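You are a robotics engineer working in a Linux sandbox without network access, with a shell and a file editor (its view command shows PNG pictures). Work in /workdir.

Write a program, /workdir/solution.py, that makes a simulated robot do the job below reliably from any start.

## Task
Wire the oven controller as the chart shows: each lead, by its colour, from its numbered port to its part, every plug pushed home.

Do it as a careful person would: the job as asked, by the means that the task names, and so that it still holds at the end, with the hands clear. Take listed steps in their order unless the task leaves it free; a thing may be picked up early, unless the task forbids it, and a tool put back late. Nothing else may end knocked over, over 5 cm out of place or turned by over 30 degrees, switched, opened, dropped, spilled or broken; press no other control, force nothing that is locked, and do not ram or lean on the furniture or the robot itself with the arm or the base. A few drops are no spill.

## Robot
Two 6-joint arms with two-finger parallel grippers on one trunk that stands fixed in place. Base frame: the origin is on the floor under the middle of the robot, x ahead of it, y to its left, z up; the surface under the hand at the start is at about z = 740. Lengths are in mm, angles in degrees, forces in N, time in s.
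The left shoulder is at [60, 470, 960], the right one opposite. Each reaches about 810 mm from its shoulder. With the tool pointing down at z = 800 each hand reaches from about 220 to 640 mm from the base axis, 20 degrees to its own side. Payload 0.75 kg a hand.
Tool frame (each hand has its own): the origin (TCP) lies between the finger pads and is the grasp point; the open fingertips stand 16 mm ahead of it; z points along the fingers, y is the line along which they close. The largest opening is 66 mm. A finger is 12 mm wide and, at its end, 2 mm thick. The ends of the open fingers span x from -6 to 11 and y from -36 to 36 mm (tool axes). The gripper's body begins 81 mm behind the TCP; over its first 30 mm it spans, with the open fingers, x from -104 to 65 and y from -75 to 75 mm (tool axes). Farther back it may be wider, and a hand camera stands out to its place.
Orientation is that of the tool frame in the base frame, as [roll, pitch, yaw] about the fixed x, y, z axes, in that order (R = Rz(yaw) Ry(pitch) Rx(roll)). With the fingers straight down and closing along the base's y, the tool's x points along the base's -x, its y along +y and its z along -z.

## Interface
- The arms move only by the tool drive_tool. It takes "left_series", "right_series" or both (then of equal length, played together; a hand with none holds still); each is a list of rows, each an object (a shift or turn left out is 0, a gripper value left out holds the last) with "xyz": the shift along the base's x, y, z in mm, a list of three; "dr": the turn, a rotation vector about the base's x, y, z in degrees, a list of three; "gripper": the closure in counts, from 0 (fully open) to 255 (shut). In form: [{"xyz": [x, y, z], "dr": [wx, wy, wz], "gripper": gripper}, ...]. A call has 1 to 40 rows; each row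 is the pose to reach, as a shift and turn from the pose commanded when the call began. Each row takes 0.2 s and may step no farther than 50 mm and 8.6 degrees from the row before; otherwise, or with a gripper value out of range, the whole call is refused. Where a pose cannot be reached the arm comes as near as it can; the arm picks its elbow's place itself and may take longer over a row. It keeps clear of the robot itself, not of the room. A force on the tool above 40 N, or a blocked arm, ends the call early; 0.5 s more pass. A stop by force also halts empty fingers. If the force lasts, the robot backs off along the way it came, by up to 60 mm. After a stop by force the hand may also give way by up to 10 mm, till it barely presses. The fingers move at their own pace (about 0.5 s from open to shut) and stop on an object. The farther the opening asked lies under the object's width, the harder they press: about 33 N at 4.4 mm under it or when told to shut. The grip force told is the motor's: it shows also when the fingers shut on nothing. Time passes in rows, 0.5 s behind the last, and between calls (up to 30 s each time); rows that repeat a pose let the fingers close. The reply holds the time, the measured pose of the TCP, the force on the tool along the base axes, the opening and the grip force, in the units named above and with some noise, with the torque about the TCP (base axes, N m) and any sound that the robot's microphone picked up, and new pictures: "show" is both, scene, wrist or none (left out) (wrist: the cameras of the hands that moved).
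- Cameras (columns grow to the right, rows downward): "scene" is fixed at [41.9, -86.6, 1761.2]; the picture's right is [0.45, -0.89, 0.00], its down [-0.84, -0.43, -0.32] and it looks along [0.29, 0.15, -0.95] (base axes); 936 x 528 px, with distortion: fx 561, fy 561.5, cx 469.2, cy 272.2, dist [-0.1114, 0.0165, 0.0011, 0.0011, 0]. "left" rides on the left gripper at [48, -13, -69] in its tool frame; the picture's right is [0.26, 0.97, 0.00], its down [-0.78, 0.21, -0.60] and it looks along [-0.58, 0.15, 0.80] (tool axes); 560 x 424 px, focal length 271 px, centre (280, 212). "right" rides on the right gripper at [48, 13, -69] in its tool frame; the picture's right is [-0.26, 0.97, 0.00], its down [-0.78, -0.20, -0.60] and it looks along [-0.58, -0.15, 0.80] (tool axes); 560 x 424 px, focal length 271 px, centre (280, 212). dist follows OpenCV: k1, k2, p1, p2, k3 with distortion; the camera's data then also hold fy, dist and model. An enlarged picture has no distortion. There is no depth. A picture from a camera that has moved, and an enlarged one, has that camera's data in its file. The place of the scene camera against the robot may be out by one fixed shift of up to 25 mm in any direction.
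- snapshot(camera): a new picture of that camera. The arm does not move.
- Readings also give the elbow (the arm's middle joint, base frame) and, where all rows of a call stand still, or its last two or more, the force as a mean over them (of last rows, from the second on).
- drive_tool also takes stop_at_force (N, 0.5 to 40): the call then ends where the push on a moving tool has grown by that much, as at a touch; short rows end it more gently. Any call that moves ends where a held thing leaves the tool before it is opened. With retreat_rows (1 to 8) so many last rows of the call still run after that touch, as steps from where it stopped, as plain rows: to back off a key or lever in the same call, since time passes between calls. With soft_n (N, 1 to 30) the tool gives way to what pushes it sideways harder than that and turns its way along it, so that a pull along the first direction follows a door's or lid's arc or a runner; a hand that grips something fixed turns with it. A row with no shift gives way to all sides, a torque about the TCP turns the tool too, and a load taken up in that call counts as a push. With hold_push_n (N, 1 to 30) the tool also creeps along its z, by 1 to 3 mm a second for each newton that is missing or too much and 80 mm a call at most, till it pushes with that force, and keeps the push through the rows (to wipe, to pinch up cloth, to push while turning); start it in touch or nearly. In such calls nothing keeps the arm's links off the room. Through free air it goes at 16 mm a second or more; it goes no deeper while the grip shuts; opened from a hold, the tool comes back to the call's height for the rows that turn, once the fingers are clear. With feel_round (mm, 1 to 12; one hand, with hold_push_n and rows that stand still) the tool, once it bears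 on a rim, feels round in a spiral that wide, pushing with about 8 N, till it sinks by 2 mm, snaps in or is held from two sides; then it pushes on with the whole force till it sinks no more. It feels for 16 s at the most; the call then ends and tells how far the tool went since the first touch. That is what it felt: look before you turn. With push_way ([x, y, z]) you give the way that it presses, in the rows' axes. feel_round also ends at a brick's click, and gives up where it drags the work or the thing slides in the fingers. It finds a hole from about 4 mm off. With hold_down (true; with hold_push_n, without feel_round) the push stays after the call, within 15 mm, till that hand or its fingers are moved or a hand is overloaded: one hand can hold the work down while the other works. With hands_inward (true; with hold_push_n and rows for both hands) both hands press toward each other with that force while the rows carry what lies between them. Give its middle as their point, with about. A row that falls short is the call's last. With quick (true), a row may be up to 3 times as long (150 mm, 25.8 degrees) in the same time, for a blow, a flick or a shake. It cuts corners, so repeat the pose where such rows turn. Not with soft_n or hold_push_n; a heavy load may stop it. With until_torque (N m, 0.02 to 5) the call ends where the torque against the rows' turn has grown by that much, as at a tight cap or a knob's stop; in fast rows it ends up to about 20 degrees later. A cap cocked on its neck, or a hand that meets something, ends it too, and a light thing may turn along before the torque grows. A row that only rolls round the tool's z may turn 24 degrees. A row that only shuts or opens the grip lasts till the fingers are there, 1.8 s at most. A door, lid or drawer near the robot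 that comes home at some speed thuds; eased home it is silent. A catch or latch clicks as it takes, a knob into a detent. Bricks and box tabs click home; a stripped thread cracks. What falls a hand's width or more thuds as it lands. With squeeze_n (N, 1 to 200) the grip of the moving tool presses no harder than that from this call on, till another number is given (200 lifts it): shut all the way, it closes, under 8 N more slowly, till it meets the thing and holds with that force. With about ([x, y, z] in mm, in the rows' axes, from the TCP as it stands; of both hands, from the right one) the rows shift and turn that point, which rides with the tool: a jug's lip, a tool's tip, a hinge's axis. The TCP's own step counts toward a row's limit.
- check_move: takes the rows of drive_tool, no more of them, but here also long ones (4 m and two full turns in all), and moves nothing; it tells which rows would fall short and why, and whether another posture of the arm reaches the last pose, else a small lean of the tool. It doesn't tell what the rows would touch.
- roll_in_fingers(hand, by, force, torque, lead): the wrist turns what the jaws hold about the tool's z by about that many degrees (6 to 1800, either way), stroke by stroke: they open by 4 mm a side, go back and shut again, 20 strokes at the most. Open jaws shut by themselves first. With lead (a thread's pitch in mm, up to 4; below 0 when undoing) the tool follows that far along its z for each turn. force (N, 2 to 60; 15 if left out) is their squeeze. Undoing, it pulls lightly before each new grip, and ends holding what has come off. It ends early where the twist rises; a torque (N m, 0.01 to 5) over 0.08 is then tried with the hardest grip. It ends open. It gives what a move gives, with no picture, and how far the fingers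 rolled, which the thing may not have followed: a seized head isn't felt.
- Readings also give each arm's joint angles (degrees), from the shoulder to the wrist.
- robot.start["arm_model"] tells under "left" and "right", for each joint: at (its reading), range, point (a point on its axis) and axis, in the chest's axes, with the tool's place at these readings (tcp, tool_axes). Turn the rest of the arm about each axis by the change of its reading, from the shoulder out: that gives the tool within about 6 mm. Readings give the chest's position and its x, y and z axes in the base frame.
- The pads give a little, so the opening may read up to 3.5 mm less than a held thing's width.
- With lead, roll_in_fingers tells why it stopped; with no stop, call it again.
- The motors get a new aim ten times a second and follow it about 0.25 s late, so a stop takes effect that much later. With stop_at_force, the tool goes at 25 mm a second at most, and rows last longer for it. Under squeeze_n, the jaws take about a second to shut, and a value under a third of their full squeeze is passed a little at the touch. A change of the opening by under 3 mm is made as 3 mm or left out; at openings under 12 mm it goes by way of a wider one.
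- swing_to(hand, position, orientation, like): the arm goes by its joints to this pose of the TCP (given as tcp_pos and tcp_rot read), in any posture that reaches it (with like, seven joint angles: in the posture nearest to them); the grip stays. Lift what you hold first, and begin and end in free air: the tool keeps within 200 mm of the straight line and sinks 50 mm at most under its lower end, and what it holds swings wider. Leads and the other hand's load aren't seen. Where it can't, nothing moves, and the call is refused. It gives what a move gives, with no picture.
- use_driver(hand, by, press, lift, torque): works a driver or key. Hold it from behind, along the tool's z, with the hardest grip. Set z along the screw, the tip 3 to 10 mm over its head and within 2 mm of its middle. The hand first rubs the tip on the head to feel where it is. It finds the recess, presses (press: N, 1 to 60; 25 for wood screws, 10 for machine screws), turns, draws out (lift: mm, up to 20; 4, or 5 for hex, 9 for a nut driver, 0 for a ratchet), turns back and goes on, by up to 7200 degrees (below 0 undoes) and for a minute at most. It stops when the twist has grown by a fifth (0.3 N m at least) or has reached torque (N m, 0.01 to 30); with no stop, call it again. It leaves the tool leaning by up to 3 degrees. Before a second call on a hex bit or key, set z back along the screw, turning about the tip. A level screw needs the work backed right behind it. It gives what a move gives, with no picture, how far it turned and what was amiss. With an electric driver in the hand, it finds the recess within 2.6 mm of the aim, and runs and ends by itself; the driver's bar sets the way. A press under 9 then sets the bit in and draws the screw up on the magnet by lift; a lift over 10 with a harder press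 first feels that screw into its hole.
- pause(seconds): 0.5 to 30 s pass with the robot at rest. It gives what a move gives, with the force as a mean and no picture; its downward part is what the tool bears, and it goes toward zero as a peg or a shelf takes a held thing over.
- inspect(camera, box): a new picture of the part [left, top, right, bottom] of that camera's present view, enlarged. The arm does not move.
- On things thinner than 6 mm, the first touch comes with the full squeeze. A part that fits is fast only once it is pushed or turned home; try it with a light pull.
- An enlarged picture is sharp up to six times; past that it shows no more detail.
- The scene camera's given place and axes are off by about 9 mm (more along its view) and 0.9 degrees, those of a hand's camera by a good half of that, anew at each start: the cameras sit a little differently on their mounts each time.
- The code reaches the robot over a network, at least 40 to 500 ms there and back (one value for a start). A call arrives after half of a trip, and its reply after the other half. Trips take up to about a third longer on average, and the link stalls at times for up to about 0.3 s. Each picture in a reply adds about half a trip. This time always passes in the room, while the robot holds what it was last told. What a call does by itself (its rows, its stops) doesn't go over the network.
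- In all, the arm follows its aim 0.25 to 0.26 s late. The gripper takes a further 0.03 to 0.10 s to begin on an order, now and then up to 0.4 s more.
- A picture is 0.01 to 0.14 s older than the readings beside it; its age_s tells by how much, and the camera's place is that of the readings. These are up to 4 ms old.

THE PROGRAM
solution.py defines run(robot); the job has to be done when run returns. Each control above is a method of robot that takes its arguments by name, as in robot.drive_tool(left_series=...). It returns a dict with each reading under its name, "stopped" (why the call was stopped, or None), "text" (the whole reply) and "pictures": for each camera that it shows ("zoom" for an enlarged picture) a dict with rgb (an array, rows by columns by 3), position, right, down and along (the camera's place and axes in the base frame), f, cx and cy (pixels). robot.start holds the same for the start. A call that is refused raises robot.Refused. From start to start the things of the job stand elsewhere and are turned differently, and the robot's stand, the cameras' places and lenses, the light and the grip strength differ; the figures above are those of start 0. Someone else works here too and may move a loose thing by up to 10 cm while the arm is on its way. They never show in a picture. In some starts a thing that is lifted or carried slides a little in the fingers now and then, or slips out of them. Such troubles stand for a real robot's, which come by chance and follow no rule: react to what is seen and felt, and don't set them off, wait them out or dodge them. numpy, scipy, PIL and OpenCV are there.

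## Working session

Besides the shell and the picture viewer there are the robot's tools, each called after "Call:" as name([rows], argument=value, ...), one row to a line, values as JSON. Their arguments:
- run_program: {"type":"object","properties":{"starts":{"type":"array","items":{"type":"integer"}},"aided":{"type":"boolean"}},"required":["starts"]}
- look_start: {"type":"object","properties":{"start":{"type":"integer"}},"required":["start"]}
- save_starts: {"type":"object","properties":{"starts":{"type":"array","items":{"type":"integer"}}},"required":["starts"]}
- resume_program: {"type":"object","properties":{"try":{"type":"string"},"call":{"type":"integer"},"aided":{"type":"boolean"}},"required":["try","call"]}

Start 0 reads:
time_s: 0.0
left_tcp_pos: [326.1, 138.4, 1036.6]
left_tcp_rot: [179.3, -0.5, -180.0]
left_contact_force: [0.6, 0.0, 0.3]
left_torque: [0.0, -0.02, 0.01]
left_opening: 66.0
left_grasp_force: 0.1
left_joint angles: [51.3, 13.5, 0.0, 76.7, 0.0, 90.6, 51.2]
left_elbow: [139.9, 370.0, 1237.9]
right_tcp_pos: [315.6, -160.0, 1082.3]
right_tcp_rot: [-179.7, -0.5, -179.9]
right_contact_force: [1.4, -0.1, 0.4]
right_torque: [0.0, -0.04, 0.0]
right_opening: 66.0
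right_grasp_force: 0.0
right_joint angles: [50.4, 9.0, 0.0, 74.3, 0.2, 97.3, 50.2]
right_elbow: [126.9, -389.0, 1247.0]
chest position: [-0.0, 0.0, 960.1]
chest axes: [[1.0, 0.0, 0.0], [0.0, 1.0, 0.0], [0.0, 0.0, 1.0]]
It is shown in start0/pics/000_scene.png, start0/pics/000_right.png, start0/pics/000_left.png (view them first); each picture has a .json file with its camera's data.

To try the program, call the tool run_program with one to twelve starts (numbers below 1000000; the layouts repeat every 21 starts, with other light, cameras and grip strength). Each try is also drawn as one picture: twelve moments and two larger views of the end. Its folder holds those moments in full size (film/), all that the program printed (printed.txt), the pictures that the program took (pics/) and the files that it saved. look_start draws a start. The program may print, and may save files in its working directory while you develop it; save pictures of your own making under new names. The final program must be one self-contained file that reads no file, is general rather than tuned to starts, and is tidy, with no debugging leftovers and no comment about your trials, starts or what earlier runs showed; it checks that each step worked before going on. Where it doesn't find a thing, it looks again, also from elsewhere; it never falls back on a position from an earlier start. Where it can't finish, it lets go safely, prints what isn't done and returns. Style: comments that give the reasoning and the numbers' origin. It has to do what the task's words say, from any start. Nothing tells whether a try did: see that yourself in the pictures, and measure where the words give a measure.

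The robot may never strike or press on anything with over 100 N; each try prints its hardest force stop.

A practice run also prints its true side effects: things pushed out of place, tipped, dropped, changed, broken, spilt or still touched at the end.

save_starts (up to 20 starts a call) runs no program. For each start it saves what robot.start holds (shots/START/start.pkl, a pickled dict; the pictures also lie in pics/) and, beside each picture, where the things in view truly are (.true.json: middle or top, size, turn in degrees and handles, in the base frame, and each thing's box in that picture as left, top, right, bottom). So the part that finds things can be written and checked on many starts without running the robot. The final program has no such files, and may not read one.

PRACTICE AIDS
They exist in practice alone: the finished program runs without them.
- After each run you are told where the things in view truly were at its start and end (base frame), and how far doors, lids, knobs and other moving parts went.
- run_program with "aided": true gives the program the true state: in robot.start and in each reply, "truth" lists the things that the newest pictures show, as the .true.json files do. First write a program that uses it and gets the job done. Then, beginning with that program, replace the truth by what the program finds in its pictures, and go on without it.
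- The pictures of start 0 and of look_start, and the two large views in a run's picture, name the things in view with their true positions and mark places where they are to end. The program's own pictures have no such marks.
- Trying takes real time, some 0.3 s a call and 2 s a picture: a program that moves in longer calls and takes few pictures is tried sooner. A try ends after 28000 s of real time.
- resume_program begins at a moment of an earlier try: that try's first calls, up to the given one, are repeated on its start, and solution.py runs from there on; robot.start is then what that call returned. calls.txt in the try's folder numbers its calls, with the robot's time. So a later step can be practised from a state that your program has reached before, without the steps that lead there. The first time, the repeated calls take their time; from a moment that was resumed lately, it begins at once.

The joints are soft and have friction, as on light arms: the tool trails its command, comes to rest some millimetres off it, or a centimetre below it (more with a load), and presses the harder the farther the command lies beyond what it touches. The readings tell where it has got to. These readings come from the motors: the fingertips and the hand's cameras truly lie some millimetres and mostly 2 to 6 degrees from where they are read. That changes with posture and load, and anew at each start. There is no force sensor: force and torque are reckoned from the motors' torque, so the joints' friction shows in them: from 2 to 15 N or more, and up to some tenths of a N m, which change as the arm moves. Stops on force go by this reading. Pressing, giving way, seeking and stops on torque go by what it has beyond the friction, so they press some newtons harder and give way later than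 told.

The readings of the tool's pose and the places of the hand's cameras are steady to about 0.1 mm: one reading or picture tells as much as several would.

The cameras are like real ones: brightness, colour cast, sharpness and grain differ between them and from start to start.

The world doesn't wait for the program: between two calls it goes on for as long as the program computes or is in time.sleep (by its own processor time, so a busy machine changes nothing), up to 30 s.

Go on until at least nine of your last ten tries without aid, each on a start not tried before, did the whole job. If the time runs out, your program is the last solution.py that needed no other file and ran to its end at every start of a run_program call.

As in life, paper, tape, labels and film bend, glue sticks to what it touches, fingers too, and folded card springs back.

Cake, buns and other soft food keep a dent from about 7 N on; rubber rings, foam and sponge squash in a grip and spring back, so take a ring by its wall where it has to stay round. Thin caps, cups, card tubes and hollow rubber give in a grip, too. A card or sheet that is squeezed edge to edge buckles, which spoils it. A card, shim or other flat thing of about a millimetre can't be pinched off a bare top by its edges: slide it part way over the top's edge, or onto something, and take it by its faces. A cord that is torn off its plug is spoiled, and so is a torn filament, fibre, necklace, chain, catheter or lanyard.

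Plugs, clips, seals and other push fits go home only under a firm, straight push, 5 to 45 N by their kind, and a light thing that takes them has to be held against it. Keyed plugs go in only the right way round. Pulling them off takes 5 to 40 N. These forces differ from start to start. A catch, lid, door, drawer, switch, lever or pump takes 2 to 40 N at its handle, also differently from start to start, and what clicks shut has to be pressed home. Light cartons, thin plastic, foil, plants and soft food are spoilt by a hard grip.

```bash
cd /workdir; ls -laR . | head -50; cat start0/pics/*.json; nproc; free -g; python3 -V
```

```text
.:
total 16
drwxr-xr-x  4 agent agent 4096 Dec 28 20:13 .
drwxr-xr-x 22 root  root  4096 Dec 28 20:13 ..
drwxr-xr-x  2 agent agent 4096 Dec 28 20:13 pics
drwxr-xr-x  3 agent agent 4096 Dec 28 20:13 start0

./pics:
total 8
drwxr-xr-x 2 agent agent 4096 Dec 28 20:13 .
drwxr-xr-x 4 agent agent 4096 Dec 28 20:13 ..

./start0:
total 12
drwxr-xr-x 3 agent agent 4096 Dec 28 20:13 .
drwxr-xr-x 4 agent agent 4096 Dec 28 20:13 ..
drwxr-xr-x 2 agent agent 4096 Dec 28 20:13 pics

./start0/pics:
total 1384
drwxr-xr-x 2 agent agent   4096 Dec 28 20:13 .
drwxr-xr-x 3 agent agent   4096 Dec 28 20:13 ..
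-rw-r--r-- 1 agent agent    194 Jan  1  1970 000_left.json
-rw-r--r-- 1 agent agent 378894 Jan  1  1970 000_left.png
-rw-r--r-- 1 agent agent    194 Jan  1  1970 000_right.json
-rw-r--r-- 1 agent agent 298873 Jan  1  1970 000_right.png
-rw-r--r-- 1 agent agent    273 Jan  1  1970 000_scene.json
-rw-r--r-- 1 agent agent 712827 Jan  1  1970 000_scene.png
{"position": [279.9, 125.1, 1105.6], "right": [-0.2557, 0.9666, 0.0143], "down": [0.781, 0.198, 0.5923], "along": [0.5697, 0.1627, -0.8056], "f": 271.0, "cx": 280.0, "cy": 212.0, "age_s": 0.105}{"position": [267.0, -146.4, 1151.4], "right": [0.2529, 0.9675, -0.0073], "down": [0.782, -0.2, 0.5904], "along": [0.5697, -0.155, -0.8071], "f": 271.0, "cx": 280.0, "cy": 212.0, "age_s": 0.109}{"position": [41.9, -86.6, 1761.2], "right": [0.4544, -0.8908, 0.0], "down": [-0.8435, -0.4303, -0.3216], "along": [0.2865, 0.1462, -0.9469], "f": 561.0, "cx": 469.2, "cy": 272.2, "fy": 561.5, "dist": [-0.1114, 0.0165, 0.0011, 0.0011, 0], "model": "radial", "age_s": 0.106}2
               total        used        free      shared  buff/cache   available
Mem:               3           0           3           0           0           3
Swap:              0           0           0
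Python 3.13.15
```

View /workdir/start0/pics/000_scene.png

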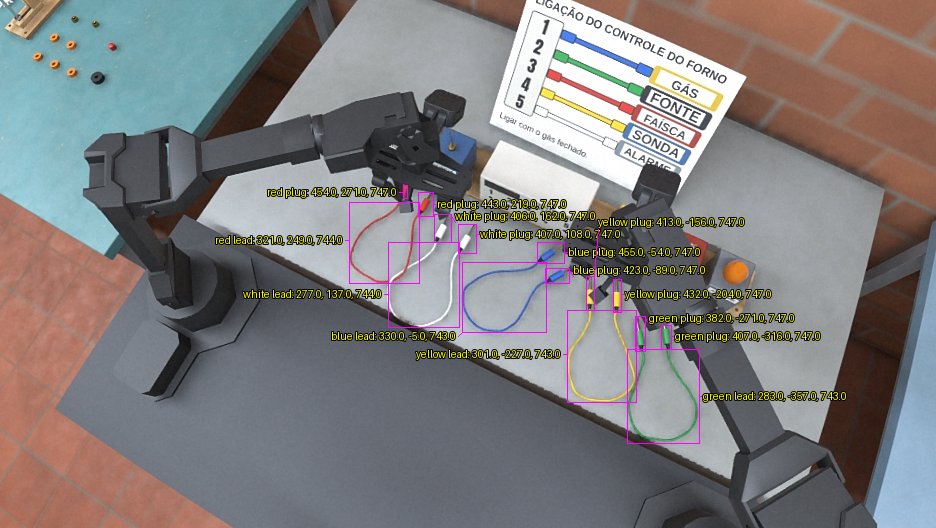

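View /workdir/start0/pics/000_right.png

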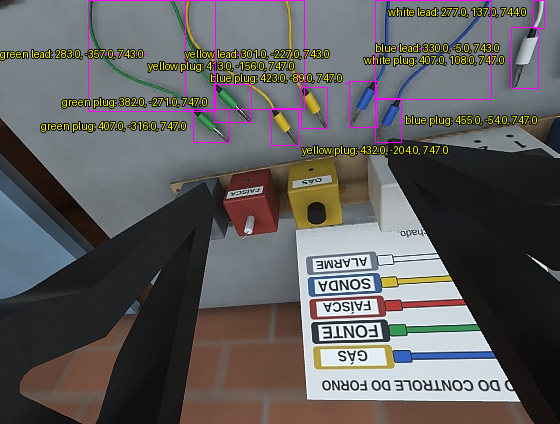

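View /workdir/start0/pics/000_left.png

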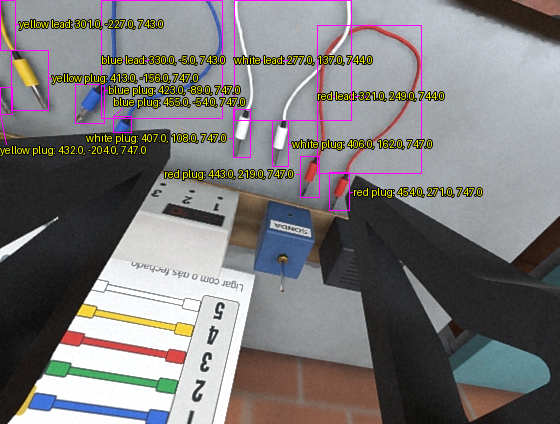

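Call:
save_starts(starts=[0,1,2,3,4,5,6,7,8,9,10,11,12,13,14,15,16,17,18,19])

```text
shots/0: start.pkl, pics/000_scene.true.json, pics/000_right.true.json, pics/000_left.true.json
shots/1: start.pkl, pics/000_scene.true.json, pics/000_right.true.json, pics/000_left.true.json
shots/2: start.pkl, pics/000_scene.true.json, pics/000_right.true.json, pics/000_left.true.json
shots/3: start.pkl, pics/000_scene.true.json, pics/000_right.true.json, pics/000_left.true.json
shots/4: start.pkl, pics/000_scene.true.json, pics/000_right.true.json, pics/000_left.true.json
shots/5: start.pkl, pics/000_scene.true.json, pics/000_right.true.json, pics/000_left.true.json
shots/6: start.pkl, pics/000_scene.true.json, pics/000_right.true.json, pics/000_left.true.json
shots/7: start.pkl, pics/000_scene.true.json, pics/000_right.true.json, pics/000_left.true.json
shots/8: start.pkl, pics/000_scene.true.json, pics/000_right.true.json, pics/000_left.true.json
shots/9: start.pkl, pics/000_scene.true.json, pics/000_right.true.json, pics/000_left.true.json
shots/10: start.pkl, pics/000_scene.true.json, pics/000_right.true.json, pics/000_left.true.json
shots/11: start.pkl, pics/000_scene.true.json, pics/000_right.true.json, pics/000_left.true.json
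shots/12: start.pkl, pics/000_scene.true.json, pics/000_right.true.json, pics/000_left.true.json
shots/13: start.pkl, pics/000_scene.true.json, pics/000_right.true.json, pics/000_left.true.json
shots/14: start.pkl, pics/000_scene.true.json, pics/000_right.true.json, pics/000_left.true.json
shots/15: start.pkl, pics/000_scene.true.json, pics/000_right.true.json, pics/000_left.true.json
shots/16: start.pkl, pics/000_scene.true.json, pics/000_right.true.json, pics/000_left.true.json
shots/17: start.pkl, pics/000_scene.true.json, pics/000_right.true.json, pics/000_left.true.json
shots/18: start.pkl, pics/000_scene.true.json, pics/000_right.true.json, pics/000_left.true.json
shots/19: start.pkl, pics/000_scene.true.json, pics/000_right.true.json, pics/000_left.true.json
```

Call:
look_start(start=1)

```text
time_s: 0.0
left_tcp_pos: [391.7, 240.6, 1004.2]
left_tcp_rot: [179.6, -0.5, 179.9]
left_contact_force: [-0.5, 0.3, -0.4]
left_torque: [0.08, -0.01, -0.02]
left_opening: 65.9
left_grasp_force: 0.2
left_joint angles: [34.7, 9.6, 0.0, 88.3, 0.0, 82.7, 34.5]
left_elbow: [150.1, 408.1, 1245.9]
right_tcp_pos: [350.5, -49.5, 1036.3]
right_tcp_rot: [-179.3, -0.5, -179.9]
right_contact_force: [0.8, 1.0, 0.5]
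right_torque: [0.03, 0.02, 0.02]
right_opening: 65.9
right_grasp_force: 0.1
right_joint angles: [55.4, 35.0, 0.0, 42.6, 0.0, 103.2, 55.2]
right_elbow: [186.0, -287.9, 1172.0]
chest position: [-0.1, 0.2, 959.9]
chest axes: [[1.0, 0.0, 0.0], [0.0, 1.0, 0.0], [0.0, 0.0, 1.0]]
pictures: runs/002_start1/pics/000_scene.png, runs/002_start1/pics/000_right.png, runs/002_start1/pics/000_left.png
```

```bash
cd /workdir; ls shots/0 shots/0/pics; cat shots/0/pics/000_scene.true.json; echo; python3 -c "
import pickle
s=pickle.load(open('shots/0/start.pkl','rb'))
for k,v in s.items():
    if k=='pictures':
        for c,p in v.items():
            print(c,{a:(b if a!='rgb' else b.shape) for a,b in p.items()})
    else: print(k,':',v)
"; pip list 2>/dev/null; fc-list | head
```

```text
shots/0:
pics
start.pkl

shots/0/pics:
000_left.json
000_left.png
000_left.true.json
000_right.json
000_right.png
000_right.true.json
000_scene.json
000_scene.png
000_scene.true.json
{"time_s": 0.0, "things": [{"name": "red lead", "centre": [321.0, 249.0, 744.0], "corners": [[255.0, 212.0, 742.0], [411.0, 220.0, 747.0], [422.0, 271.0, 747.0], [266.0, 298.0, 742.0]], "top_z": 747.0, "box": [349, 202, 419, 283]}, {"name": "red plug", "centre": [454.0, 271.0, 747.0], "size": [14.0, 14.0, 68.0], "yaw": -90.0, "tilt": 90, "foot_top_z": [740.0, 754.0], "box": [403, 185, 407, 198]}, {"name": "red plug", "centre": [443.0, 219.0, 747.0], "size": [14.0, 14.0, 68.0], "yaw": -91.0, "tilt": 90, "foot_top_z": [739.0, 755.0], "box": [418, 192, 433, 216]}, {"name": "white lead", "centre": [277.0, 137.0, 744.0], "corners": [[206.0, 164.0, 745.0], [239.0, 79.0, 742.0], [375.0, 110.0, 747.0], [374.0, 161.0, 747.0]], "top_z": 748.0, "box": [388, 242, 459, 327]}, {"name": "white plug", "centre": [406.0, 162.0, 747.0], "size":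 [14.0, 14.0, 68.0], "yaw": -88.0, "tilt": 90, "foot_top_z": [739.0, 755.0], "box": [434, 214, 451, 242]}, {"name": "white plug", "centre": [407.0, 108.0, 747.0], "size": [14.0, 14.0, 68.0], "yaw": -93.0, "tilt": 90, "foot_top_z": [740.0, 754.0], "box": [458, 224, 476, 253]}, {"name": "blue lead", "centre": [330.0, -5.0, 743.0], "corners": [[256.0, 6.0, 742.0], [396.0, -71.0, 747.0], [426.0, -39.0, 747.0], [312.0, 65.0, 742.0]], "top_z": 747.0, "box": [462, 262, 546, 332]}, {"name": "blue plug", "centre": [455.0, -54.0, 747.0], "size": [14.0, 14.0, 68.0], "yaw": -118.0, "tilt": 90, "foot_top_z": [740.0, 754.0], "box": [537, 242, 564, 263]}, {"name": "blue plug", "centre": [423.0, -89.0, 747.0], "size": [14.0, 14.0, 68.0], "yaw": -123.0, "tilt": 90, "foot_top_z": [740.0, 754.0], "box": [545, 268, 569, 283]}, {"name": "yellow lead", "centre": [301.0, -227.0, 743.0], "corners": [[225.0, -218.0, 742.0], [283.0, -297.0, 742.0], [402.0, -216.0, 747.0], [384.0, -167.0, 747.0]], "top_z": 747.0, "box": [567, 310, 636, 402]}, {"name": "yellow plug", "centre": [413.0, -156.0, 747.0], "size": [14.0, 14.0, 68.0], "yaw": -69.0, "tilt": 90, "foot_top_z": [740.0, 754.0], "box": [586, 276, 594, 310]}, {"name": "yellow plug", "centre": [432.0, -204.0, 747.0], "size": [14.0, 14.0, 68.0], "yaw": -69.0, "tilt": 90, "foot_top_z": [740.0, 754.0], "box": [613, 279, 621, 312]}, {"name": "green lead", "centre": [283.0, -357.0, 743.0], "corners": [[209.0, -347.0, 742.0], [263.0, -427.0, 742.0], [379.0, -332.0, 747.0], [354.0, -287.0, 747.0]], "top_z": 747.0, "box": [627, 349, 699, 443]}, {"name": "green plug", "centre": [382.0, -271.0, 747.0], "size": [14.0, 14.0, 68.0], "yaw": -60.0, "tilt": 90, "foot_top_z": [740.0, 754.0], "box": [635, 316, 645, 351]}, {"name": "green plug", "centre": [407.0, -316.0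, 747.0], "size": [14.0, 14.0, 68.0], "yaw": -60.0, "tilt": 90, "foot_top_z": [740.0, 754.0], "box": [661, 325, 671, 349]}]}
stopped : None
text : time_s: 0.0
left_tcp_pos: [326.1, 138.4, 1036.6]
left_tcp_rot: [179.3, -0.5, -180.0]
left_contact_force: [0.6, 0.0, 0.3]
left_torque: [0.0, -0.02, 0.01]
left_opening: 66.0
left_grasp_force: 0.1
left_joint angles: [51.3, 13.5, 0.0, 76.7, 0.0, 90.6, 51.2]
left_elbow: [139.9, 370.0, 1237.9]
right_tcp_pos: [315.6, -160.0, 1082.3]
right_tcp_rot: [-179.7, -0.5, -179.9]
right_contact_force: [1.4, -0.1, 0.4]
right_torque: [0.0, -0.04, 0.0]
right_opening: 66.0
right_grasp_force: 0.0
right_joint angles: [50.4, 9.0, 0.0, 74.3, 0.2, 97.3, 50.2]
right_elbow: [126.9, -389.0, 1247.0]
chest position: [-0.0, 0.0, 960.1]
chest axes: [[1.0, 0.0, 0.0], [0.0, 1.0, 0.0], [0.0, 0.0, 1.0]]
time_s : 0.0
left_tcp_pos : [326.1, 138.4, 1036.6]
left_tcp_rot : [179.3, -0.5, -180.0]
left_contact_force : [0.6, 0.0, 0.3]
left_torque : [0.0, -0.02, 0.01]
left_opening : 66.0
left_grasp_force : 0.1
left_joint angles : [51.3, 13.5, 0.0, 76.7, 0.0, 90.6, 51.2]
left_elbow : [139.9, 370.0, 1237.9]
right_tcp_pos : [315.6, -160.0, 1082.3]
right_tcp_rot : [-179.7, -0.5, -179.9]
right_contact_force : [1.4, -0.1, 0.4]
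right_torque : [0.0, -0.04, 0.0]
right_opening : 66.0
right_grasp_force : 0.0
right_joint angles : [50.4, 9.0, 0.0, 74.3, 0.2, 97.3, 50.2]
right_elbow : [126.9, -389.0, 1247.0]
chest position : [-0.0, 0.0, 960.1]
chest axes : [[1.0, 0.0, 0.0], [0.0, 1.0, 0.0], [0.0, 0.0, 1.0]]
scene {'position': array([  41.9,  -86.6, 1761.2]), 'right': array([ 0.4544, -0.8908,  0.    ]), 'down': array([-0.8435, -0.4303, -0.3216]), 'along': array([ 0.2865,  0.1462, -0.9469]), 'f': 561.0, 'cx': 469.2, 'cy': 272.2, 'fy': 561.5, 'dist': array([-0.1114,  0.0165,  0.0011,  0.0011,  0.    ]), 'model': 'radial', 'age_s': 0.106, 'rgb': (528, 936, 3)}
right {'position': array([ 267. , -146.4, 1151.4]), 'right': array([ 0.2529,  0.9675, -0.0073]), 'down': array([ 0.782 , -0.2   ,  0.5904]), 'along': array([ 0.5697, -0.155 , -0.8071]), 'f': 271.0, 'cx': 280.0, 'cy': 212.0, 'age_s': 0.109, 'rgb': (424, 560, 3)}
left {'position': array([ 279.9,  125.1, 1105.6]), 'right': array([-0.2557,  0.9666,  0.0143]), 'down': array([0.781 , 0.198 , 0.5923]), 'along': array([ 0.5697,  0.1627, -0.8056]), 'f': 271.0, 'cx': 280.0, 'cy': 212.0, 'age_s': 0.105, 'rgb': (424, 560, 3)}
arm_model : {'left': {'at': [51.27, 13.53, 0.0, 76.72, -0.01, 90.61, 51.19], 'range': [[-175.0, 175.0], [-104.0, 70.0], [0.0, 0.0], [2.0, 178.0], [-175.0, 175.0], [-105.0, 126.0], [-175.0, 175.0]], 'point': [[60.0, 470.0, -48.1], [60.0, 470.0, 0.0], [60.0, 470.0, 0.0], [140.1, 370.1, 277.7], [265.3, 214.1, 276.9], [327.8, 136.0, 276.4], [326.9, 137.3, 171.7]], 'axis': [[0.0, 0.0, -1.0], [0.7801, 0.6256, 0.0], [0.0, 0.0, 0.0], [0.7801, 0.6256, 0.0], [-0.6256, 0.7801, 0.0043], [0.7801, 0.6256, 0.0003], [0.0092, -0.0119, 0.9999]], 'slides': [False, False, False, False, False, False, False], 'tcp': [326.1, 138.4, 76.7], 'tool_axes': [[-1.0, 0.0005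, 0.0084], [0.0006, 0.9999, 0.0119], [-0.0084, 0.0119, -0.9999]]}, 'right': {'at': [50.4, 8.99, 0.0, 74.3, 0.22, 97.33, 50.24], 'range': [[-175.0, 175.0], [-104.0, 70.0], [0.0, 0.0], [2.0, 178.0], [-175.0, 175.0], [-105.0, 126.0], [-175.0, 175.0]], 'point': [[60.0, -470.0, -48.0], [60.0, -470.0, 0.0], [60.0, -470.0, 0.0], [127.4, -388.6, 287.0], [254.0, -235.5, 310.4], [317.3, -159.0, 322.1], [316.2, -159.6, 217.3]], 'axis': [[0.0, 0.0, 1.0], [-0.7705, 0.6374, 0.0], [0.0, 0.0, 0.0], [-0.7705, 0.6374, 0.0], [0.633, 0.7653, 0.1168], [-0.7708, 0.637, 0.0038], [-0.0098, -0.006, -0.9999]], 'slides': [False, False, False, False, False, False, False], 'tcp': [315.4, -160.2, 122.3], 'tool_axes': [[-1.0, -0.0025, 0.0091], [-0.0026, 1.0, -0.006], [-0.009, -0.006, -0.9999]]}}bash: fc-list: command not found
```

View /workdir/runs/002_start1/pics/000_scene.png

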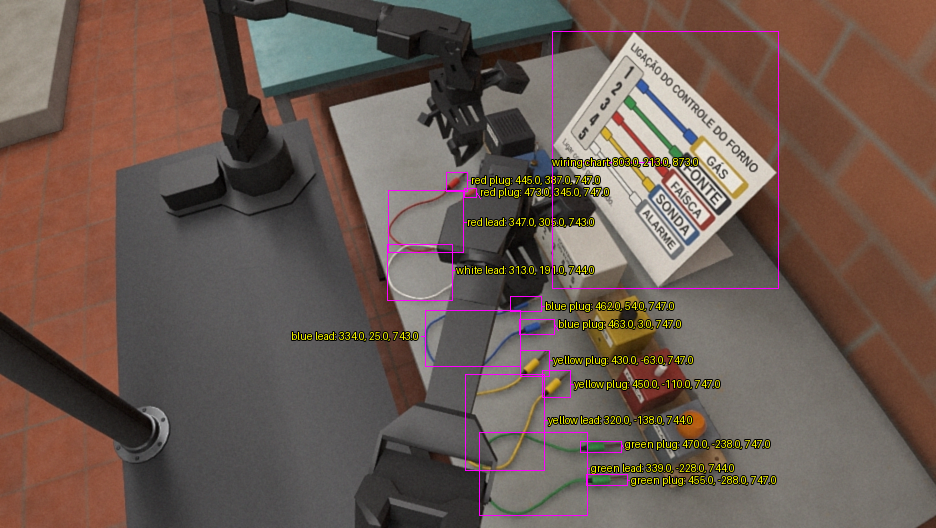

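```bash
cd /workdir; mkdir -p tmp; python3 -c "
import pickle,numpy as np,cv2
ims=[]
for i in range(20):
    s=pickle.load(open(f'shots/{i}/start.pkl','rb'))
    p=s['pictures']['scene']
    im=p['rgb'][:,:,::-1].copy()
    print(i,im.shape,p['position'],p['along'],p['f'],s['left_tcp_pos'],s['right_tcp_pos'],s['chest position'], s['pictures']['left']['f'],s['pictures']['left']['rgb'].shape, s['arm_model']['left']['point'][1])
    cv2.putText(im,str(i),(10,30),0,1,(0,255,255),2)
    ims.append(im)
for k in range(5):
    a=ims[4*k:4*k+4]
    cv2.imwrite(f'tmp/m{k}.png',np.vstack([np.hstack(a[:2]),np.hstack(a[2:])]))
"
```

```text
0 (528, 936, 3) [  41.9  -86.6 1761.2] [ 0.2865  0.1462 -0.9469] 561.0 [326.1, 138.4, 1036.6] [315.6, -160.0, 1082.3] [-0.0, 0.0, 960.1] 271.0 (424, 560, 3) [60.0, 470.0, 0.0]
1 (528, 936, 3) [ 166.9 -389.4 1642.3] [ 0.195   0.5027 -0.8422] 551.9 [391.7, 240.6, 1004.2] [350.5, -49.5, 1036.3] [-0.1, 0.2, 959.9] 271.0 (424, 560, 3) [60.0, 470.0, 0.0]
2 (528, 936, 3) [  92.3  883.4 1707.1] [ 0.2498 -0.6726 -0.6966] 668.1 [316.1, 159.7, 1061.7] [366.6, -201.4, 1004.7] [0.2, 0.1, 959.9] 271.0 (424, 560, 3) [60.0, 470.0, 0.0]
3 (528, 936, 3) [ 355.8 -637.9 1516.6] [ 0.0318  0.6449 -0.7636] 558.4 [322.8, 145.8, 1004.0] [375.0, -184.5, 1004.4] [-0.0, 0.2, 960.1] 271.0 (424, 560, 3) [60.0, 470.0, 0.0]
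4 (528, 936, 3) [ 114.3  668.1 1375.8] [ 0.3976 -0.6914 -0.6032] 560.5 [271.0, 104.6, 1060.5] [328.3, -133.4, 1003.9] [0.1, -0.1, 959.9] 271.0 (424, 560, 3) [60.0, 470.0, 0.0]
5 (528, 936, 3) [ 299.1  783.5 1366.8] [ 0.0866 -0.8264 -0.5564] 623.6 [331.7, 124.7, 1031.8] [330.9, -125.0, 1003.8] [-0.0, -0.1, 960.0] 271.0 (424, 560, 3) [60.0, 470.0, 0.0]
6 (528, 936, 3) [ -130.2 -1142.9  2005.5] [ 0.2688  0.6715 -0.6905] 668.1 [323.8, 144.5, 1026.1] [322.4, -146.1, 1043.0] [-0.1, -0.0, 959.9] 271.0 (424, 560, 3) [60.0, 470.0, 0.0]
7 (528, 936, 3) [ 129.9 -669.9 1503.9] [ 0.2154  0.6831 -0.6978] 579.3 [264.5, 118.6, 1071.3] [315.1, -162.8, 1063.3] [0.1, 0.1, 959.9] 271.0 (424, 560, 3) [60.0, 470.0, 0.0]
8 (528, 936, 3) [  84.5 1175.2 2023.1] [ 0.2112 -0.672  -0.7098] 668.1 [314.2, 163.6, 1059.3] [372.9, -188.6, 1004.1] [-0.0, -0.0, 960.1] 271.0 (424, 560, 3) [60.0, 470.0, 0.0]
9 (528, 936, 3) [ 167.4  713.8 1522.2] [ 0.2804 -0.6165 -0.7357] 583.9 [326.5, 261.1, 1126.4] [347.6, -63.9, 1002.5] [0.0, 0.0, 960.0] 271.0 (424, 560, 3) [60.0, 470.0, 0.0]
10 (528, 936, 3) [  70.  -675.8 1881.6] [ 0.2204  0.5424 -0.8107] 668.1 [414.1, 238.2, 1003.6] [282.6, -65.1, 1083.2] [0.0, -0.0, 960.1] 271.0 (424, 560, 3) [60.0, 470.0, 0.0]
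11 (528, 936, 3) [-207.5 -416.7 1508.8] [ 0.5714  0.4998 -0.651 ] 638.7 [261.9, 125.8, 1074.0] [377.2, -180.2, 1003.5] [0.1, 0.0, 959.9] 271.0 (424, 560, 3) [60.0, 470.0, 0.0]
12 (528, 936, 3) [ 353.7  559.  1657.5] [ 0.1384 -0.474  -0.8696] 597.5 [259.4, 130.5, 1106.2] [263.3, -121.0, 1079.3] [0.1, 0.1, 960.2] 271.0 (424, 560, 3) [60.0, 470.0, 0.0]
13 (528, 936, 3) [ 196.1  840.5 1368.3] [ 0.2472 -0.7734 -0.5837] 567.8 [339.5, 245.0, 1088.7] [284.2, -56.7, 1079.4] [-0.1, -0.0, 960.1] 271.0 (424, 560, 3) [60.0, 470.0, 0.0]
14 (528, 936, 3) [ 350.4  931.  1775.6] [ 0.0578 -0.6889 -0.7226] 668.1 [264.6, 119.8, 1090.6] [334.3, -116.0, 1003.4] [0.1, 0.1, 960.0] 271.0 (424, 560, 3) [60.0, 470.0, 0.0]
15 (528, 936, 3) [ 177.3  781.7 1892.5] [ 0.1737 -0.5234 -0.8342] 668.1 [362.1, 209.9, 1046.5] [274.9, -93.6, 1059.7] [-0.0, 0.1, 960.1] 271.0 (424, 560, 3) [60.0, 470.0, 0.0]
16 (528, 936, 3) [-210.7 1072.7 1357.4] [ 0.4823 -0.7668 -0.4235] 668.1 [416.9, 341.1, 1032.8] [284.7, -54.4, 1062.1] [-0.1, -0.1, 960.0] 271.0 (424, 560, 3) [60.0, 470.0, 0.0]
17 (528, 936, 3) [ -91.7  342.9 1554.9] [ 0.4757 -0.3879 -0.7894] 537.2 [270.8, 105.3, 1068.6] [379.0, -177.0, 1003.3] [0.1, -0.1, 960.1] 271.0 (424, 560, 3) [60.0, 470.0, 0.0]
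18 (528, 936, 3) [  99.3  718.3 1365.3] [ 0.4291 -0.6888 -0.5843] 558.8 [312.9, 166.6, 1069.6] [338.2, -103.9, 1026.8] [-0.0, 0.1, 959.9] 271.0 (424, 560, 3) [60.0, 470.0, 0.0]
19 (528, 936, 3) [  67.6 1111.4 2193.5] [ 0.2014 -0.575  -0.793 ] 668.1 [370.2, 283.1, 1066.8] [285.3, -51.3, 1050.8] [-0.1, 0.1, 960.1] 271.0 (424, 560, 3) [60.0, 470.0, 0.0]
```

View /workdir/tmp/m0.png

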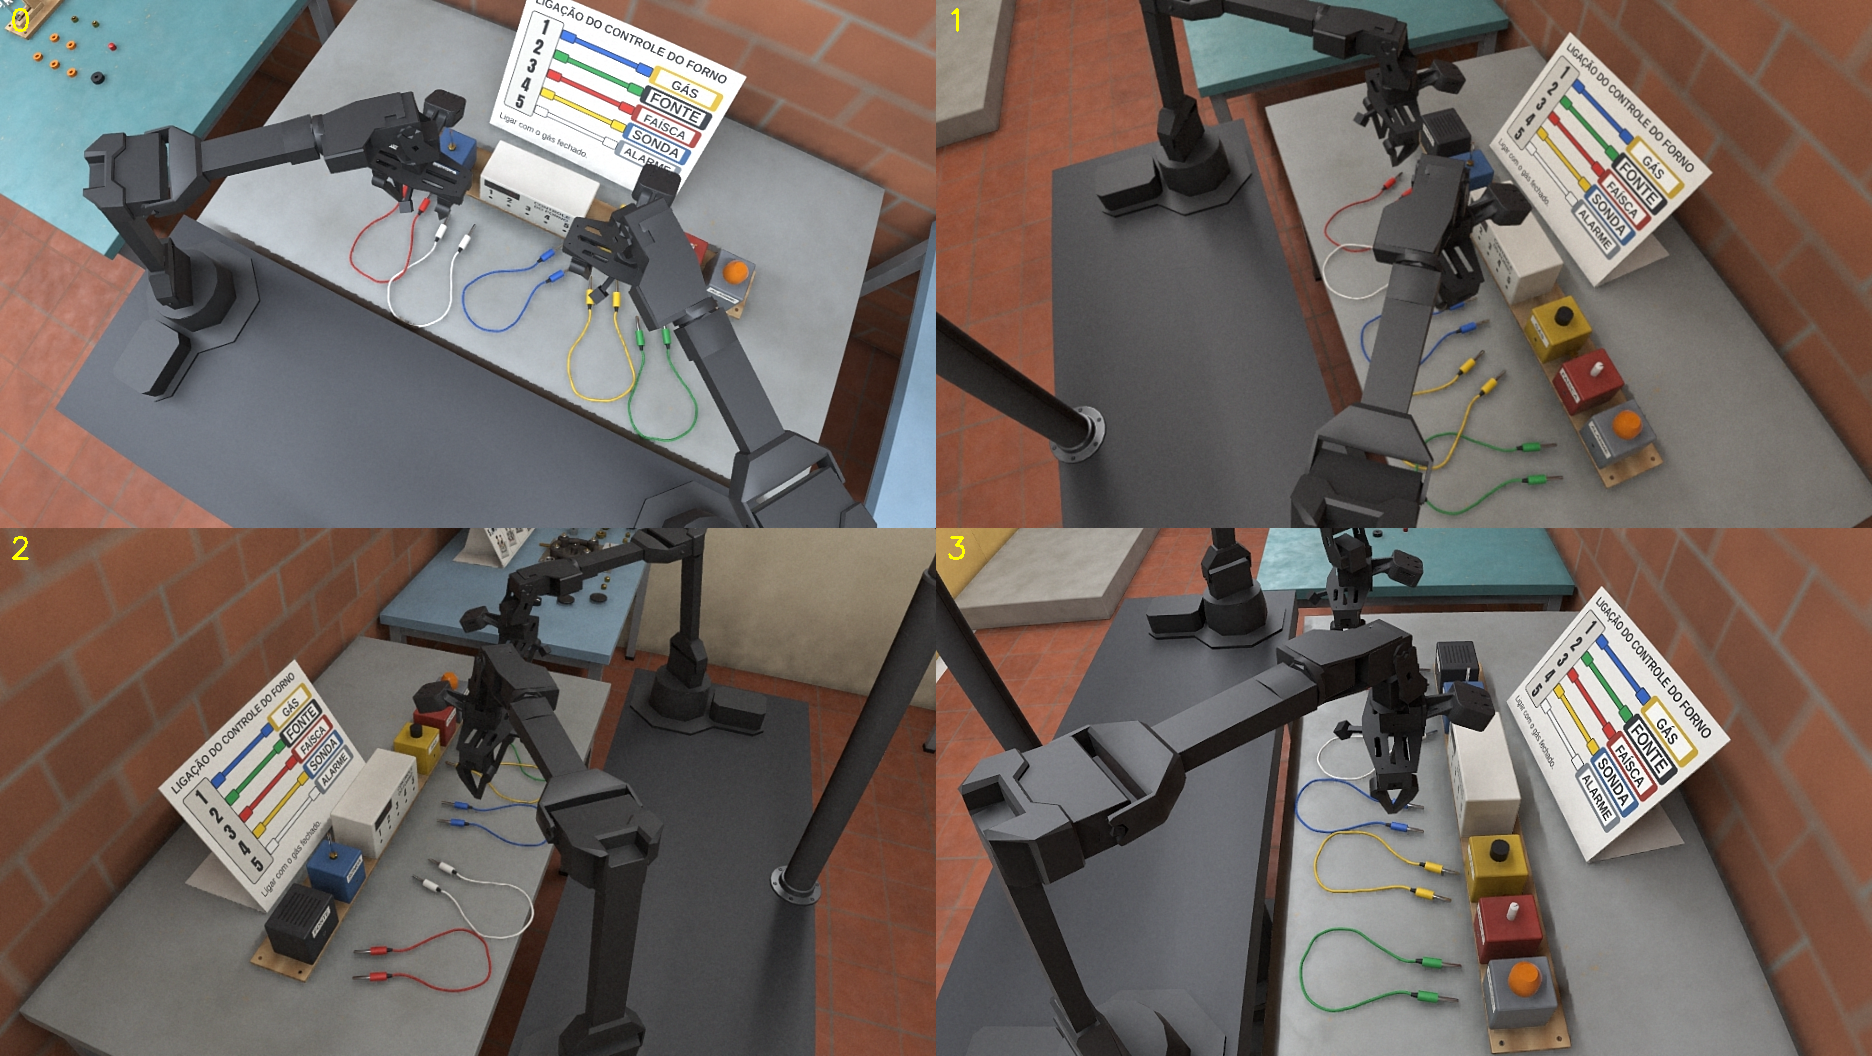

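View /workdir/tmp/m1.png

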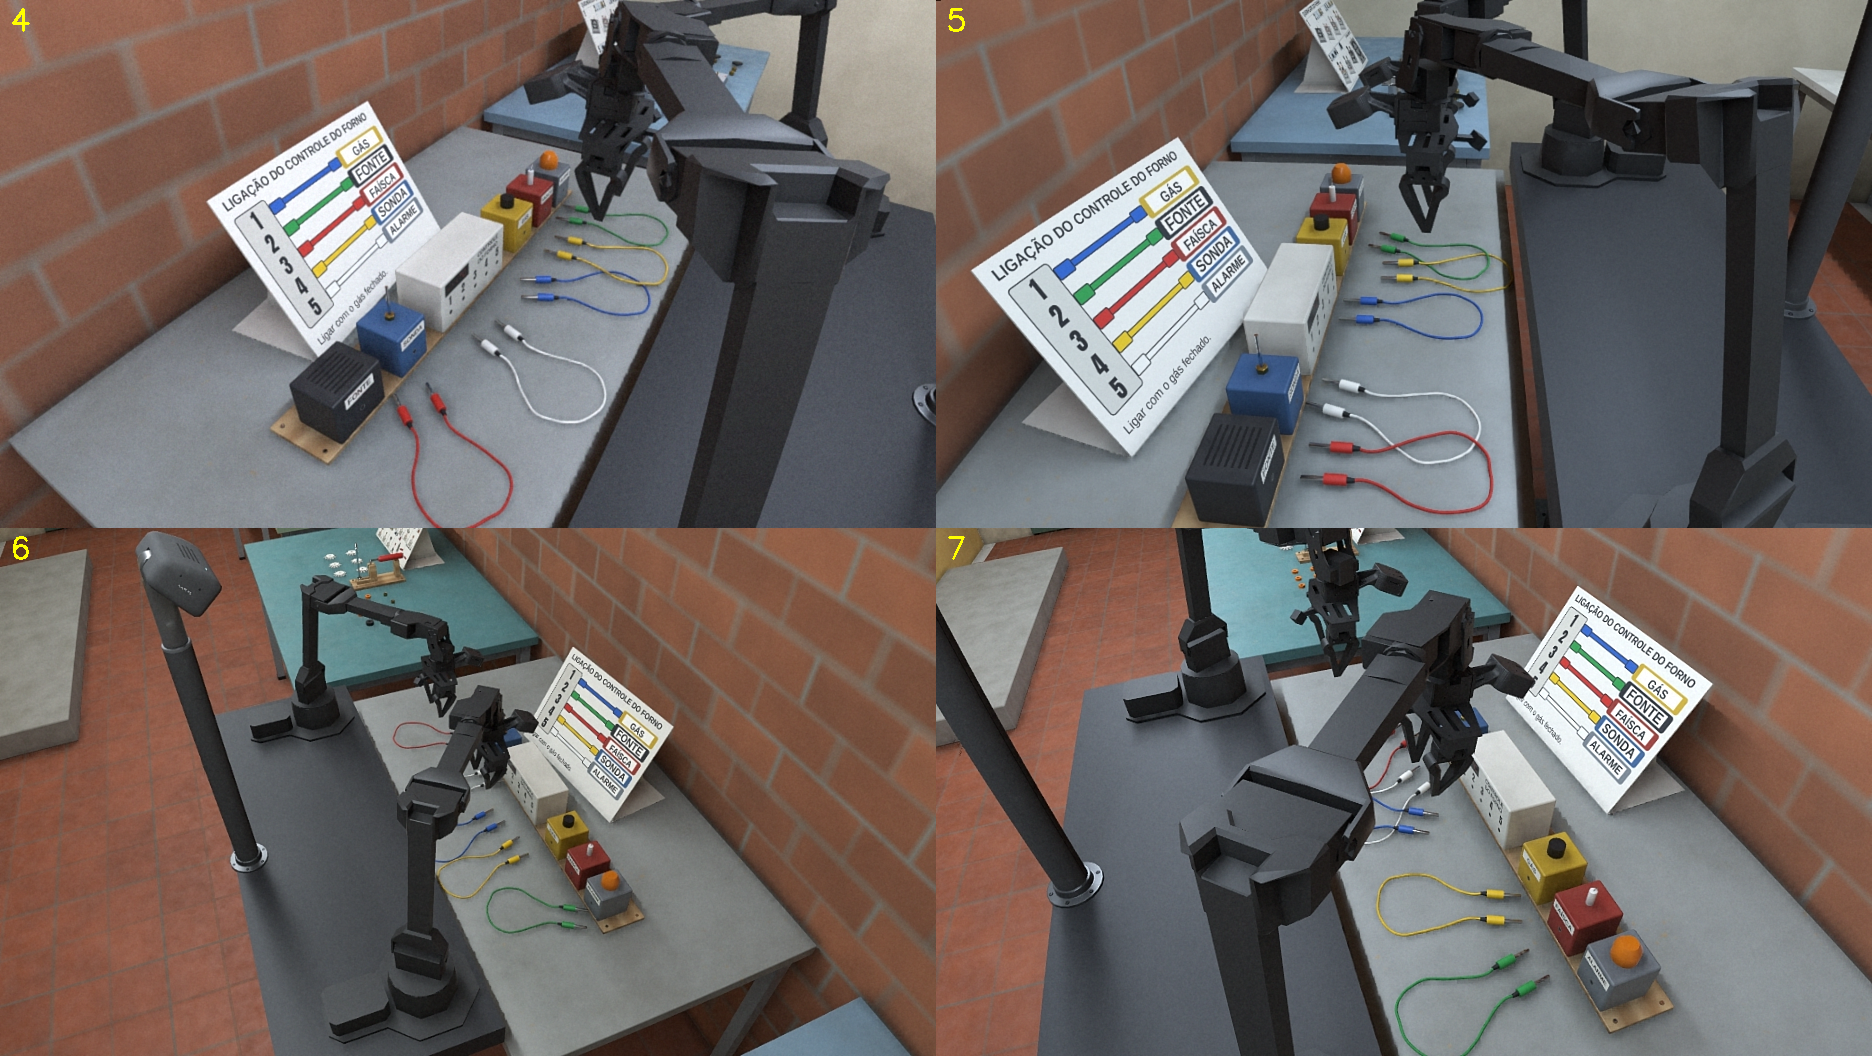

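```bash
cd /workdir; python3 -c "
import pickle,numpy as np,cv2,json
ims=[]
for i in range(8,20):
    s=pickle.load(open(f'shots/{i}/start.pkl','rb'))
    p=s['pictures']['scene']
    im=p['rgb'][:,:,::-1].copy()
    cv2.putText(im,str(i),(10,30),0,1,(0,255,255),2)
    ims.append(cv2.resize(im,None,fx=.66,fy=.66,interpolation=cv2.INTER_AREA))
cv2.imwrite('tmp/m2.png',np.vstack([np.hstack(ims[3*k:3*k+3]) for k in range(4)]))
names={}
for i in range(20):
    seen={}
    for c in ['scene','left','right']:
        for t in json.load(open(f'shots/{i}/pics/000_{c}.true.json'))['things']:
            seen[(t['name'],tuple(t['centre']))]=t
    print(i,[ (k[0].split()[0][:1],int(k[1][0]),int(k[1][1]),int(k[1][2]),int(t['yaw'])) for k,t in seen.items() if 'plug' in k[0]])
    for k,t in seen.items():
        if 'plug' not in k[0] and 'lead' not in k[0]:
            print('    ',{a:b for a,b in t.items() if a!='box'})
"
```

```text
0 [('r', 454, 271, 747, -90), ('r', 443, 219, 747, -91), ('w', 406, 162, 747, -88), ('w', 407, 108, 747, -93), ('b', 455, -54, 747, -118), ('b', 423, -89, 747, -123), ('y', 413, -156, 747, -69), ('y', 432, -204, 747, -69), ('g', 382, -271, 747, -60), ('g', 407, -316, 747, -60)]
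1 [('r', 445, 387, 747, -60), ('r', 473, 345, 747, -67), ('w', 437, 203, 747, -99), ('w', 448, 149, 747, -96), ('b', 462, 54, 747, -88), ('b', 463, 3, 747, -88), ('y', 430, -63, 747, -67), ('y', 450, -110, 747, -67), ('g', 470, -238, 747, -107), ('g', 455, -288, 747, -107)]
     {'name': 'wiring chart', 'centre': [803.0, 213.0, 873.0], 'size': [420.0, 193.0, 265.0], 'yaw': -86.0, 'tilt': 0, 'foot_top_z': [740.0, 1005.0]}
2 [('r', 442, 362, 747, -66), ('r', 463, 315, 747, -66), ('w', 433, 143, 747, -104), ('w', 421, 92, 747, -104), ('b', 444, -26, 747, -79), ('b', 455, -76, 747, -84), ('y', 495, -194, 747, -99), ('y', 487, -245, 747, -101), ('g', 447, -333, 747, -120), ('g', 422, -378, 747, -120)]
3 [('r', 453, 390, 747, -98), ('r', 446, 339, 747, -98), ('w', 423, 207, 747, -62), ('w', 452, 171, 747, -67), ('b', 407, -4, 747, -106), ('b', 402, -57, 747, -106), ('y', 454, -144, 747, -111), ('y', 435, -192, 747, -111), ('g', 436, -307, 747, -102), ('g', 426, -358, 747, -102)]
4 [('r', 461, 287, 747, -124), ('r', 433, 244, 747, -124), ('w', 424, 108, 747, -108), ('w', 408, 59, 747, -108), ('b', 399, -45, 747, -62), ('b', 424, -90, 747, -61), ('y', 419, -185, 747, -84), ('y', 421, -243, 747, -82), ('g', 448, -316, 747, -78), ('g', 454, -369, 747, -83)]
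5 [('r', 438, 301, 747, -89), ('r', 439, 249, 747, -91), ('w', 460, 184, 747, -105), ('w', 446, 134, 747, -105), ('b', 447, -20, 747, -89), ('b', 448, -72, 747, -89), ('y', 394, -146, 747, -87), ('y', 396, -197, 747, -85), ('g', 433, -247, 747, -107), ('g', 419, -293, 747, -114)]
6 [('r', 428, 298, 747, -125), ('w', 461, 161, 747, -94), ('w', 458, 109, 747, -94), ('b', 388, 8, 747, -78), ('b', 399, -43, 747, -79), ('y', 412, -111, 747, -72), ('y', 407, -165, 747, -84), ('g', 465, -354, 747, -123), ('g', 439, -395, 747, -122)]
7 [('r', 413, 319, 747, -58), ('r', 440, 275, 747, -58), ('w', 402, 170, 747, -62), ('w', 426, 124, 747, -61), ('b', 390, 57, 747, -121), ('b', 357, 19, 747, -121), ('y', 451, -169, 747, -114), ('y', 430, -216, 747, -114), ('g', 414, -285, 747, -80), ('g', 423, -336, 747, -80)]
8 [('r', 412, 324, 747, -97), ('r', 406, 273, 747, -97), ('w', 493, 137, 747, -118), ('w', 468, 91, 747, -118), ('b', 449, 24, 747, -70), ('b', 466, -25, 747, -70), ('y', 486, -147, 747, -83), ('y', 493, -197, 747, -88), ('g', 509, -251, 747, -103), ('g', 497, -302, 747, -102)]
9 [('r', 488, 455, 747, -93), ('r', 486, 403, 747, -93), ('w', 437, 208, 747, -103), ('w', 426, 159, 747, -104), ('b', 497, 83, 747, -113), ('b', 476, 35, 747, -113), ('y', 466, -83, 747, -117), ('y', 442, -129, 747, -117), ('g', 455, -190, 747, -103), ('g', 443, -241, 747, -103)]
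10 [('r', 482, 425, 747, -104), ('r', 470, 375, 747, -104), ('w', 480, 258, 747, -111), ('w', 461, 210, 747, -111), ('b', 469, 97, 747, -66), ('b', 490, 49, 747, -66), ('y', 393, -72, 747, -54), ('y', 423, -114, 747, -54), ('g', 394, -236, 747, -61), ('g', 419, -281, 747, -61)]
     {'name': 'wiring chart', 'centre': [754.0, 27.0, 873.0], 'size': [420.0, 193.0, 265.0], 'yaw': -89.0, 'tilt': 0, 'foot_top_z': [740.0, 1005.0]}
11 [('r', 423, 314, 747, -62), ('r', 449, 269, 747, -62), ('w', 440, 145, 747, -114), ('w', 421, 99, 747, -110), ('b', 447, -34, 747, -121), ('b', 421, -78, 747, -121), ('y', 430, -172, 747, -113), ('y', 410, -219, 747, -113), ('g', 444, -301, 747, -105), ('g', 431, -351, 747, -105)]
12 [('r', 380, 371, 747, -83), ('r', 386, 319, 747, -83), ('w', 422, 139, 747, -95), ('w', 418, 88, 747, -95), ('b', 393, -45, 747, -64), ('b', 412, -99, 747, -63), ('y', 449, -186, 747, -89), ('y', 441, -239, 747, -85), ('g', 438, -303, 747, -122), ('g', 409, -347, 747, -122)]
13 [('r', 443, 463, 747, -77), ('r', 455, 413, 747, -77), ('w', 507, 222, 747, -104), ('w', 494, 171, 747, -104), ('b', 440, 109, 747, -63), ('b', 463, 63, 747, -63), ('y', 433, -15, 747, -55), ('y', 462, -57, 747, -55), ('g', 381, -203, 747, -121), ('g', 352, -245, 747, -126)]
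14 [('r', 420, 277, 747, -62), ('r', 448, 230, 747, -65), ('w', 496, 175, 747, -104), ('w', 469, 115, 747, -100), ('b', 427, 18, 747, -96), ('b', 422, -33, 747, -96), ('y', 440, -133, 747, -71), ('y', 456, -181, 747, -71), ('g', 492, -280, 747, -102), ('g', 481, -331, 747, -102)]
15 [('r', 412, 380, 747, -101), ('r', 402, 330, 747, -101), ('w', 435, 191, 747, -67), ('w', 454, 143, 747, -65), ('b', 484, 85, 747, -84), ('b', 489, 33, 747, -84), ('y', 461, -20, 747, -75), ('y', 475, -70, 747, -75), ('g', 443, -274, 747, -75), ('g', 456, -324, 747, -75)]
16 [('r', 470, 483, 747, -83), ('r', 477, 432, 747, -83), ('w', 450, 218, 747, -82), ('w', 451, 165, 747, -87), ('b', 454, 96, 747, -114), ('b', 425, 61, 747, -113), ('y', 488, -9, 747, -56), ('y', 516, -52, 747, -55), ('g', 471, -256, 747, -69), ('g', 490, -304, 747, -69)]
17 [('r', 427, 291, 747, -68), ('r', 446, 243, 747, -68), ('w', 416, 154, 747, -104), ('w', 401, 104, 747, -106), ('b', 400, -12, 747, -59), ('b', 434, -52, 747, -58), ('y', 460, -137, 747, -101), ('y', 430, -191, 747, -115), ('g', 414, -306, 747, -61), ('g', 439, -352, 747, -61)]
18 [('r', 427, 408, 747, -71), ('r', 443, 359, 747, -71), ('w', 467, 262, 747, -66), ('w', 488, 215, 747, -66), ('b', 425, 111, 747, -54), ('b', 486, 65, 747, -61), ('y', 464, -56, 747, -119), ('y', 439, -102, 747, -118), ('g', 427, -279, 747, -109), ('g', 410, -328, 747, -109)]
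19 [('r', 387, 380, 747, -91), ('r', 386, 330, 747, -91), ('w', 460, 210, 747, -86), ('w', 465, 158, 747, -85), ('b', 501, 96, 747, -94), ('b', 499, 44, 747, -92), ('y', 396, -24, 747, -55), ('y', 426, -66, 747, -55), ('g', 435, -206, 747, -105), ('g', 423, -257, 747, -104)]
```

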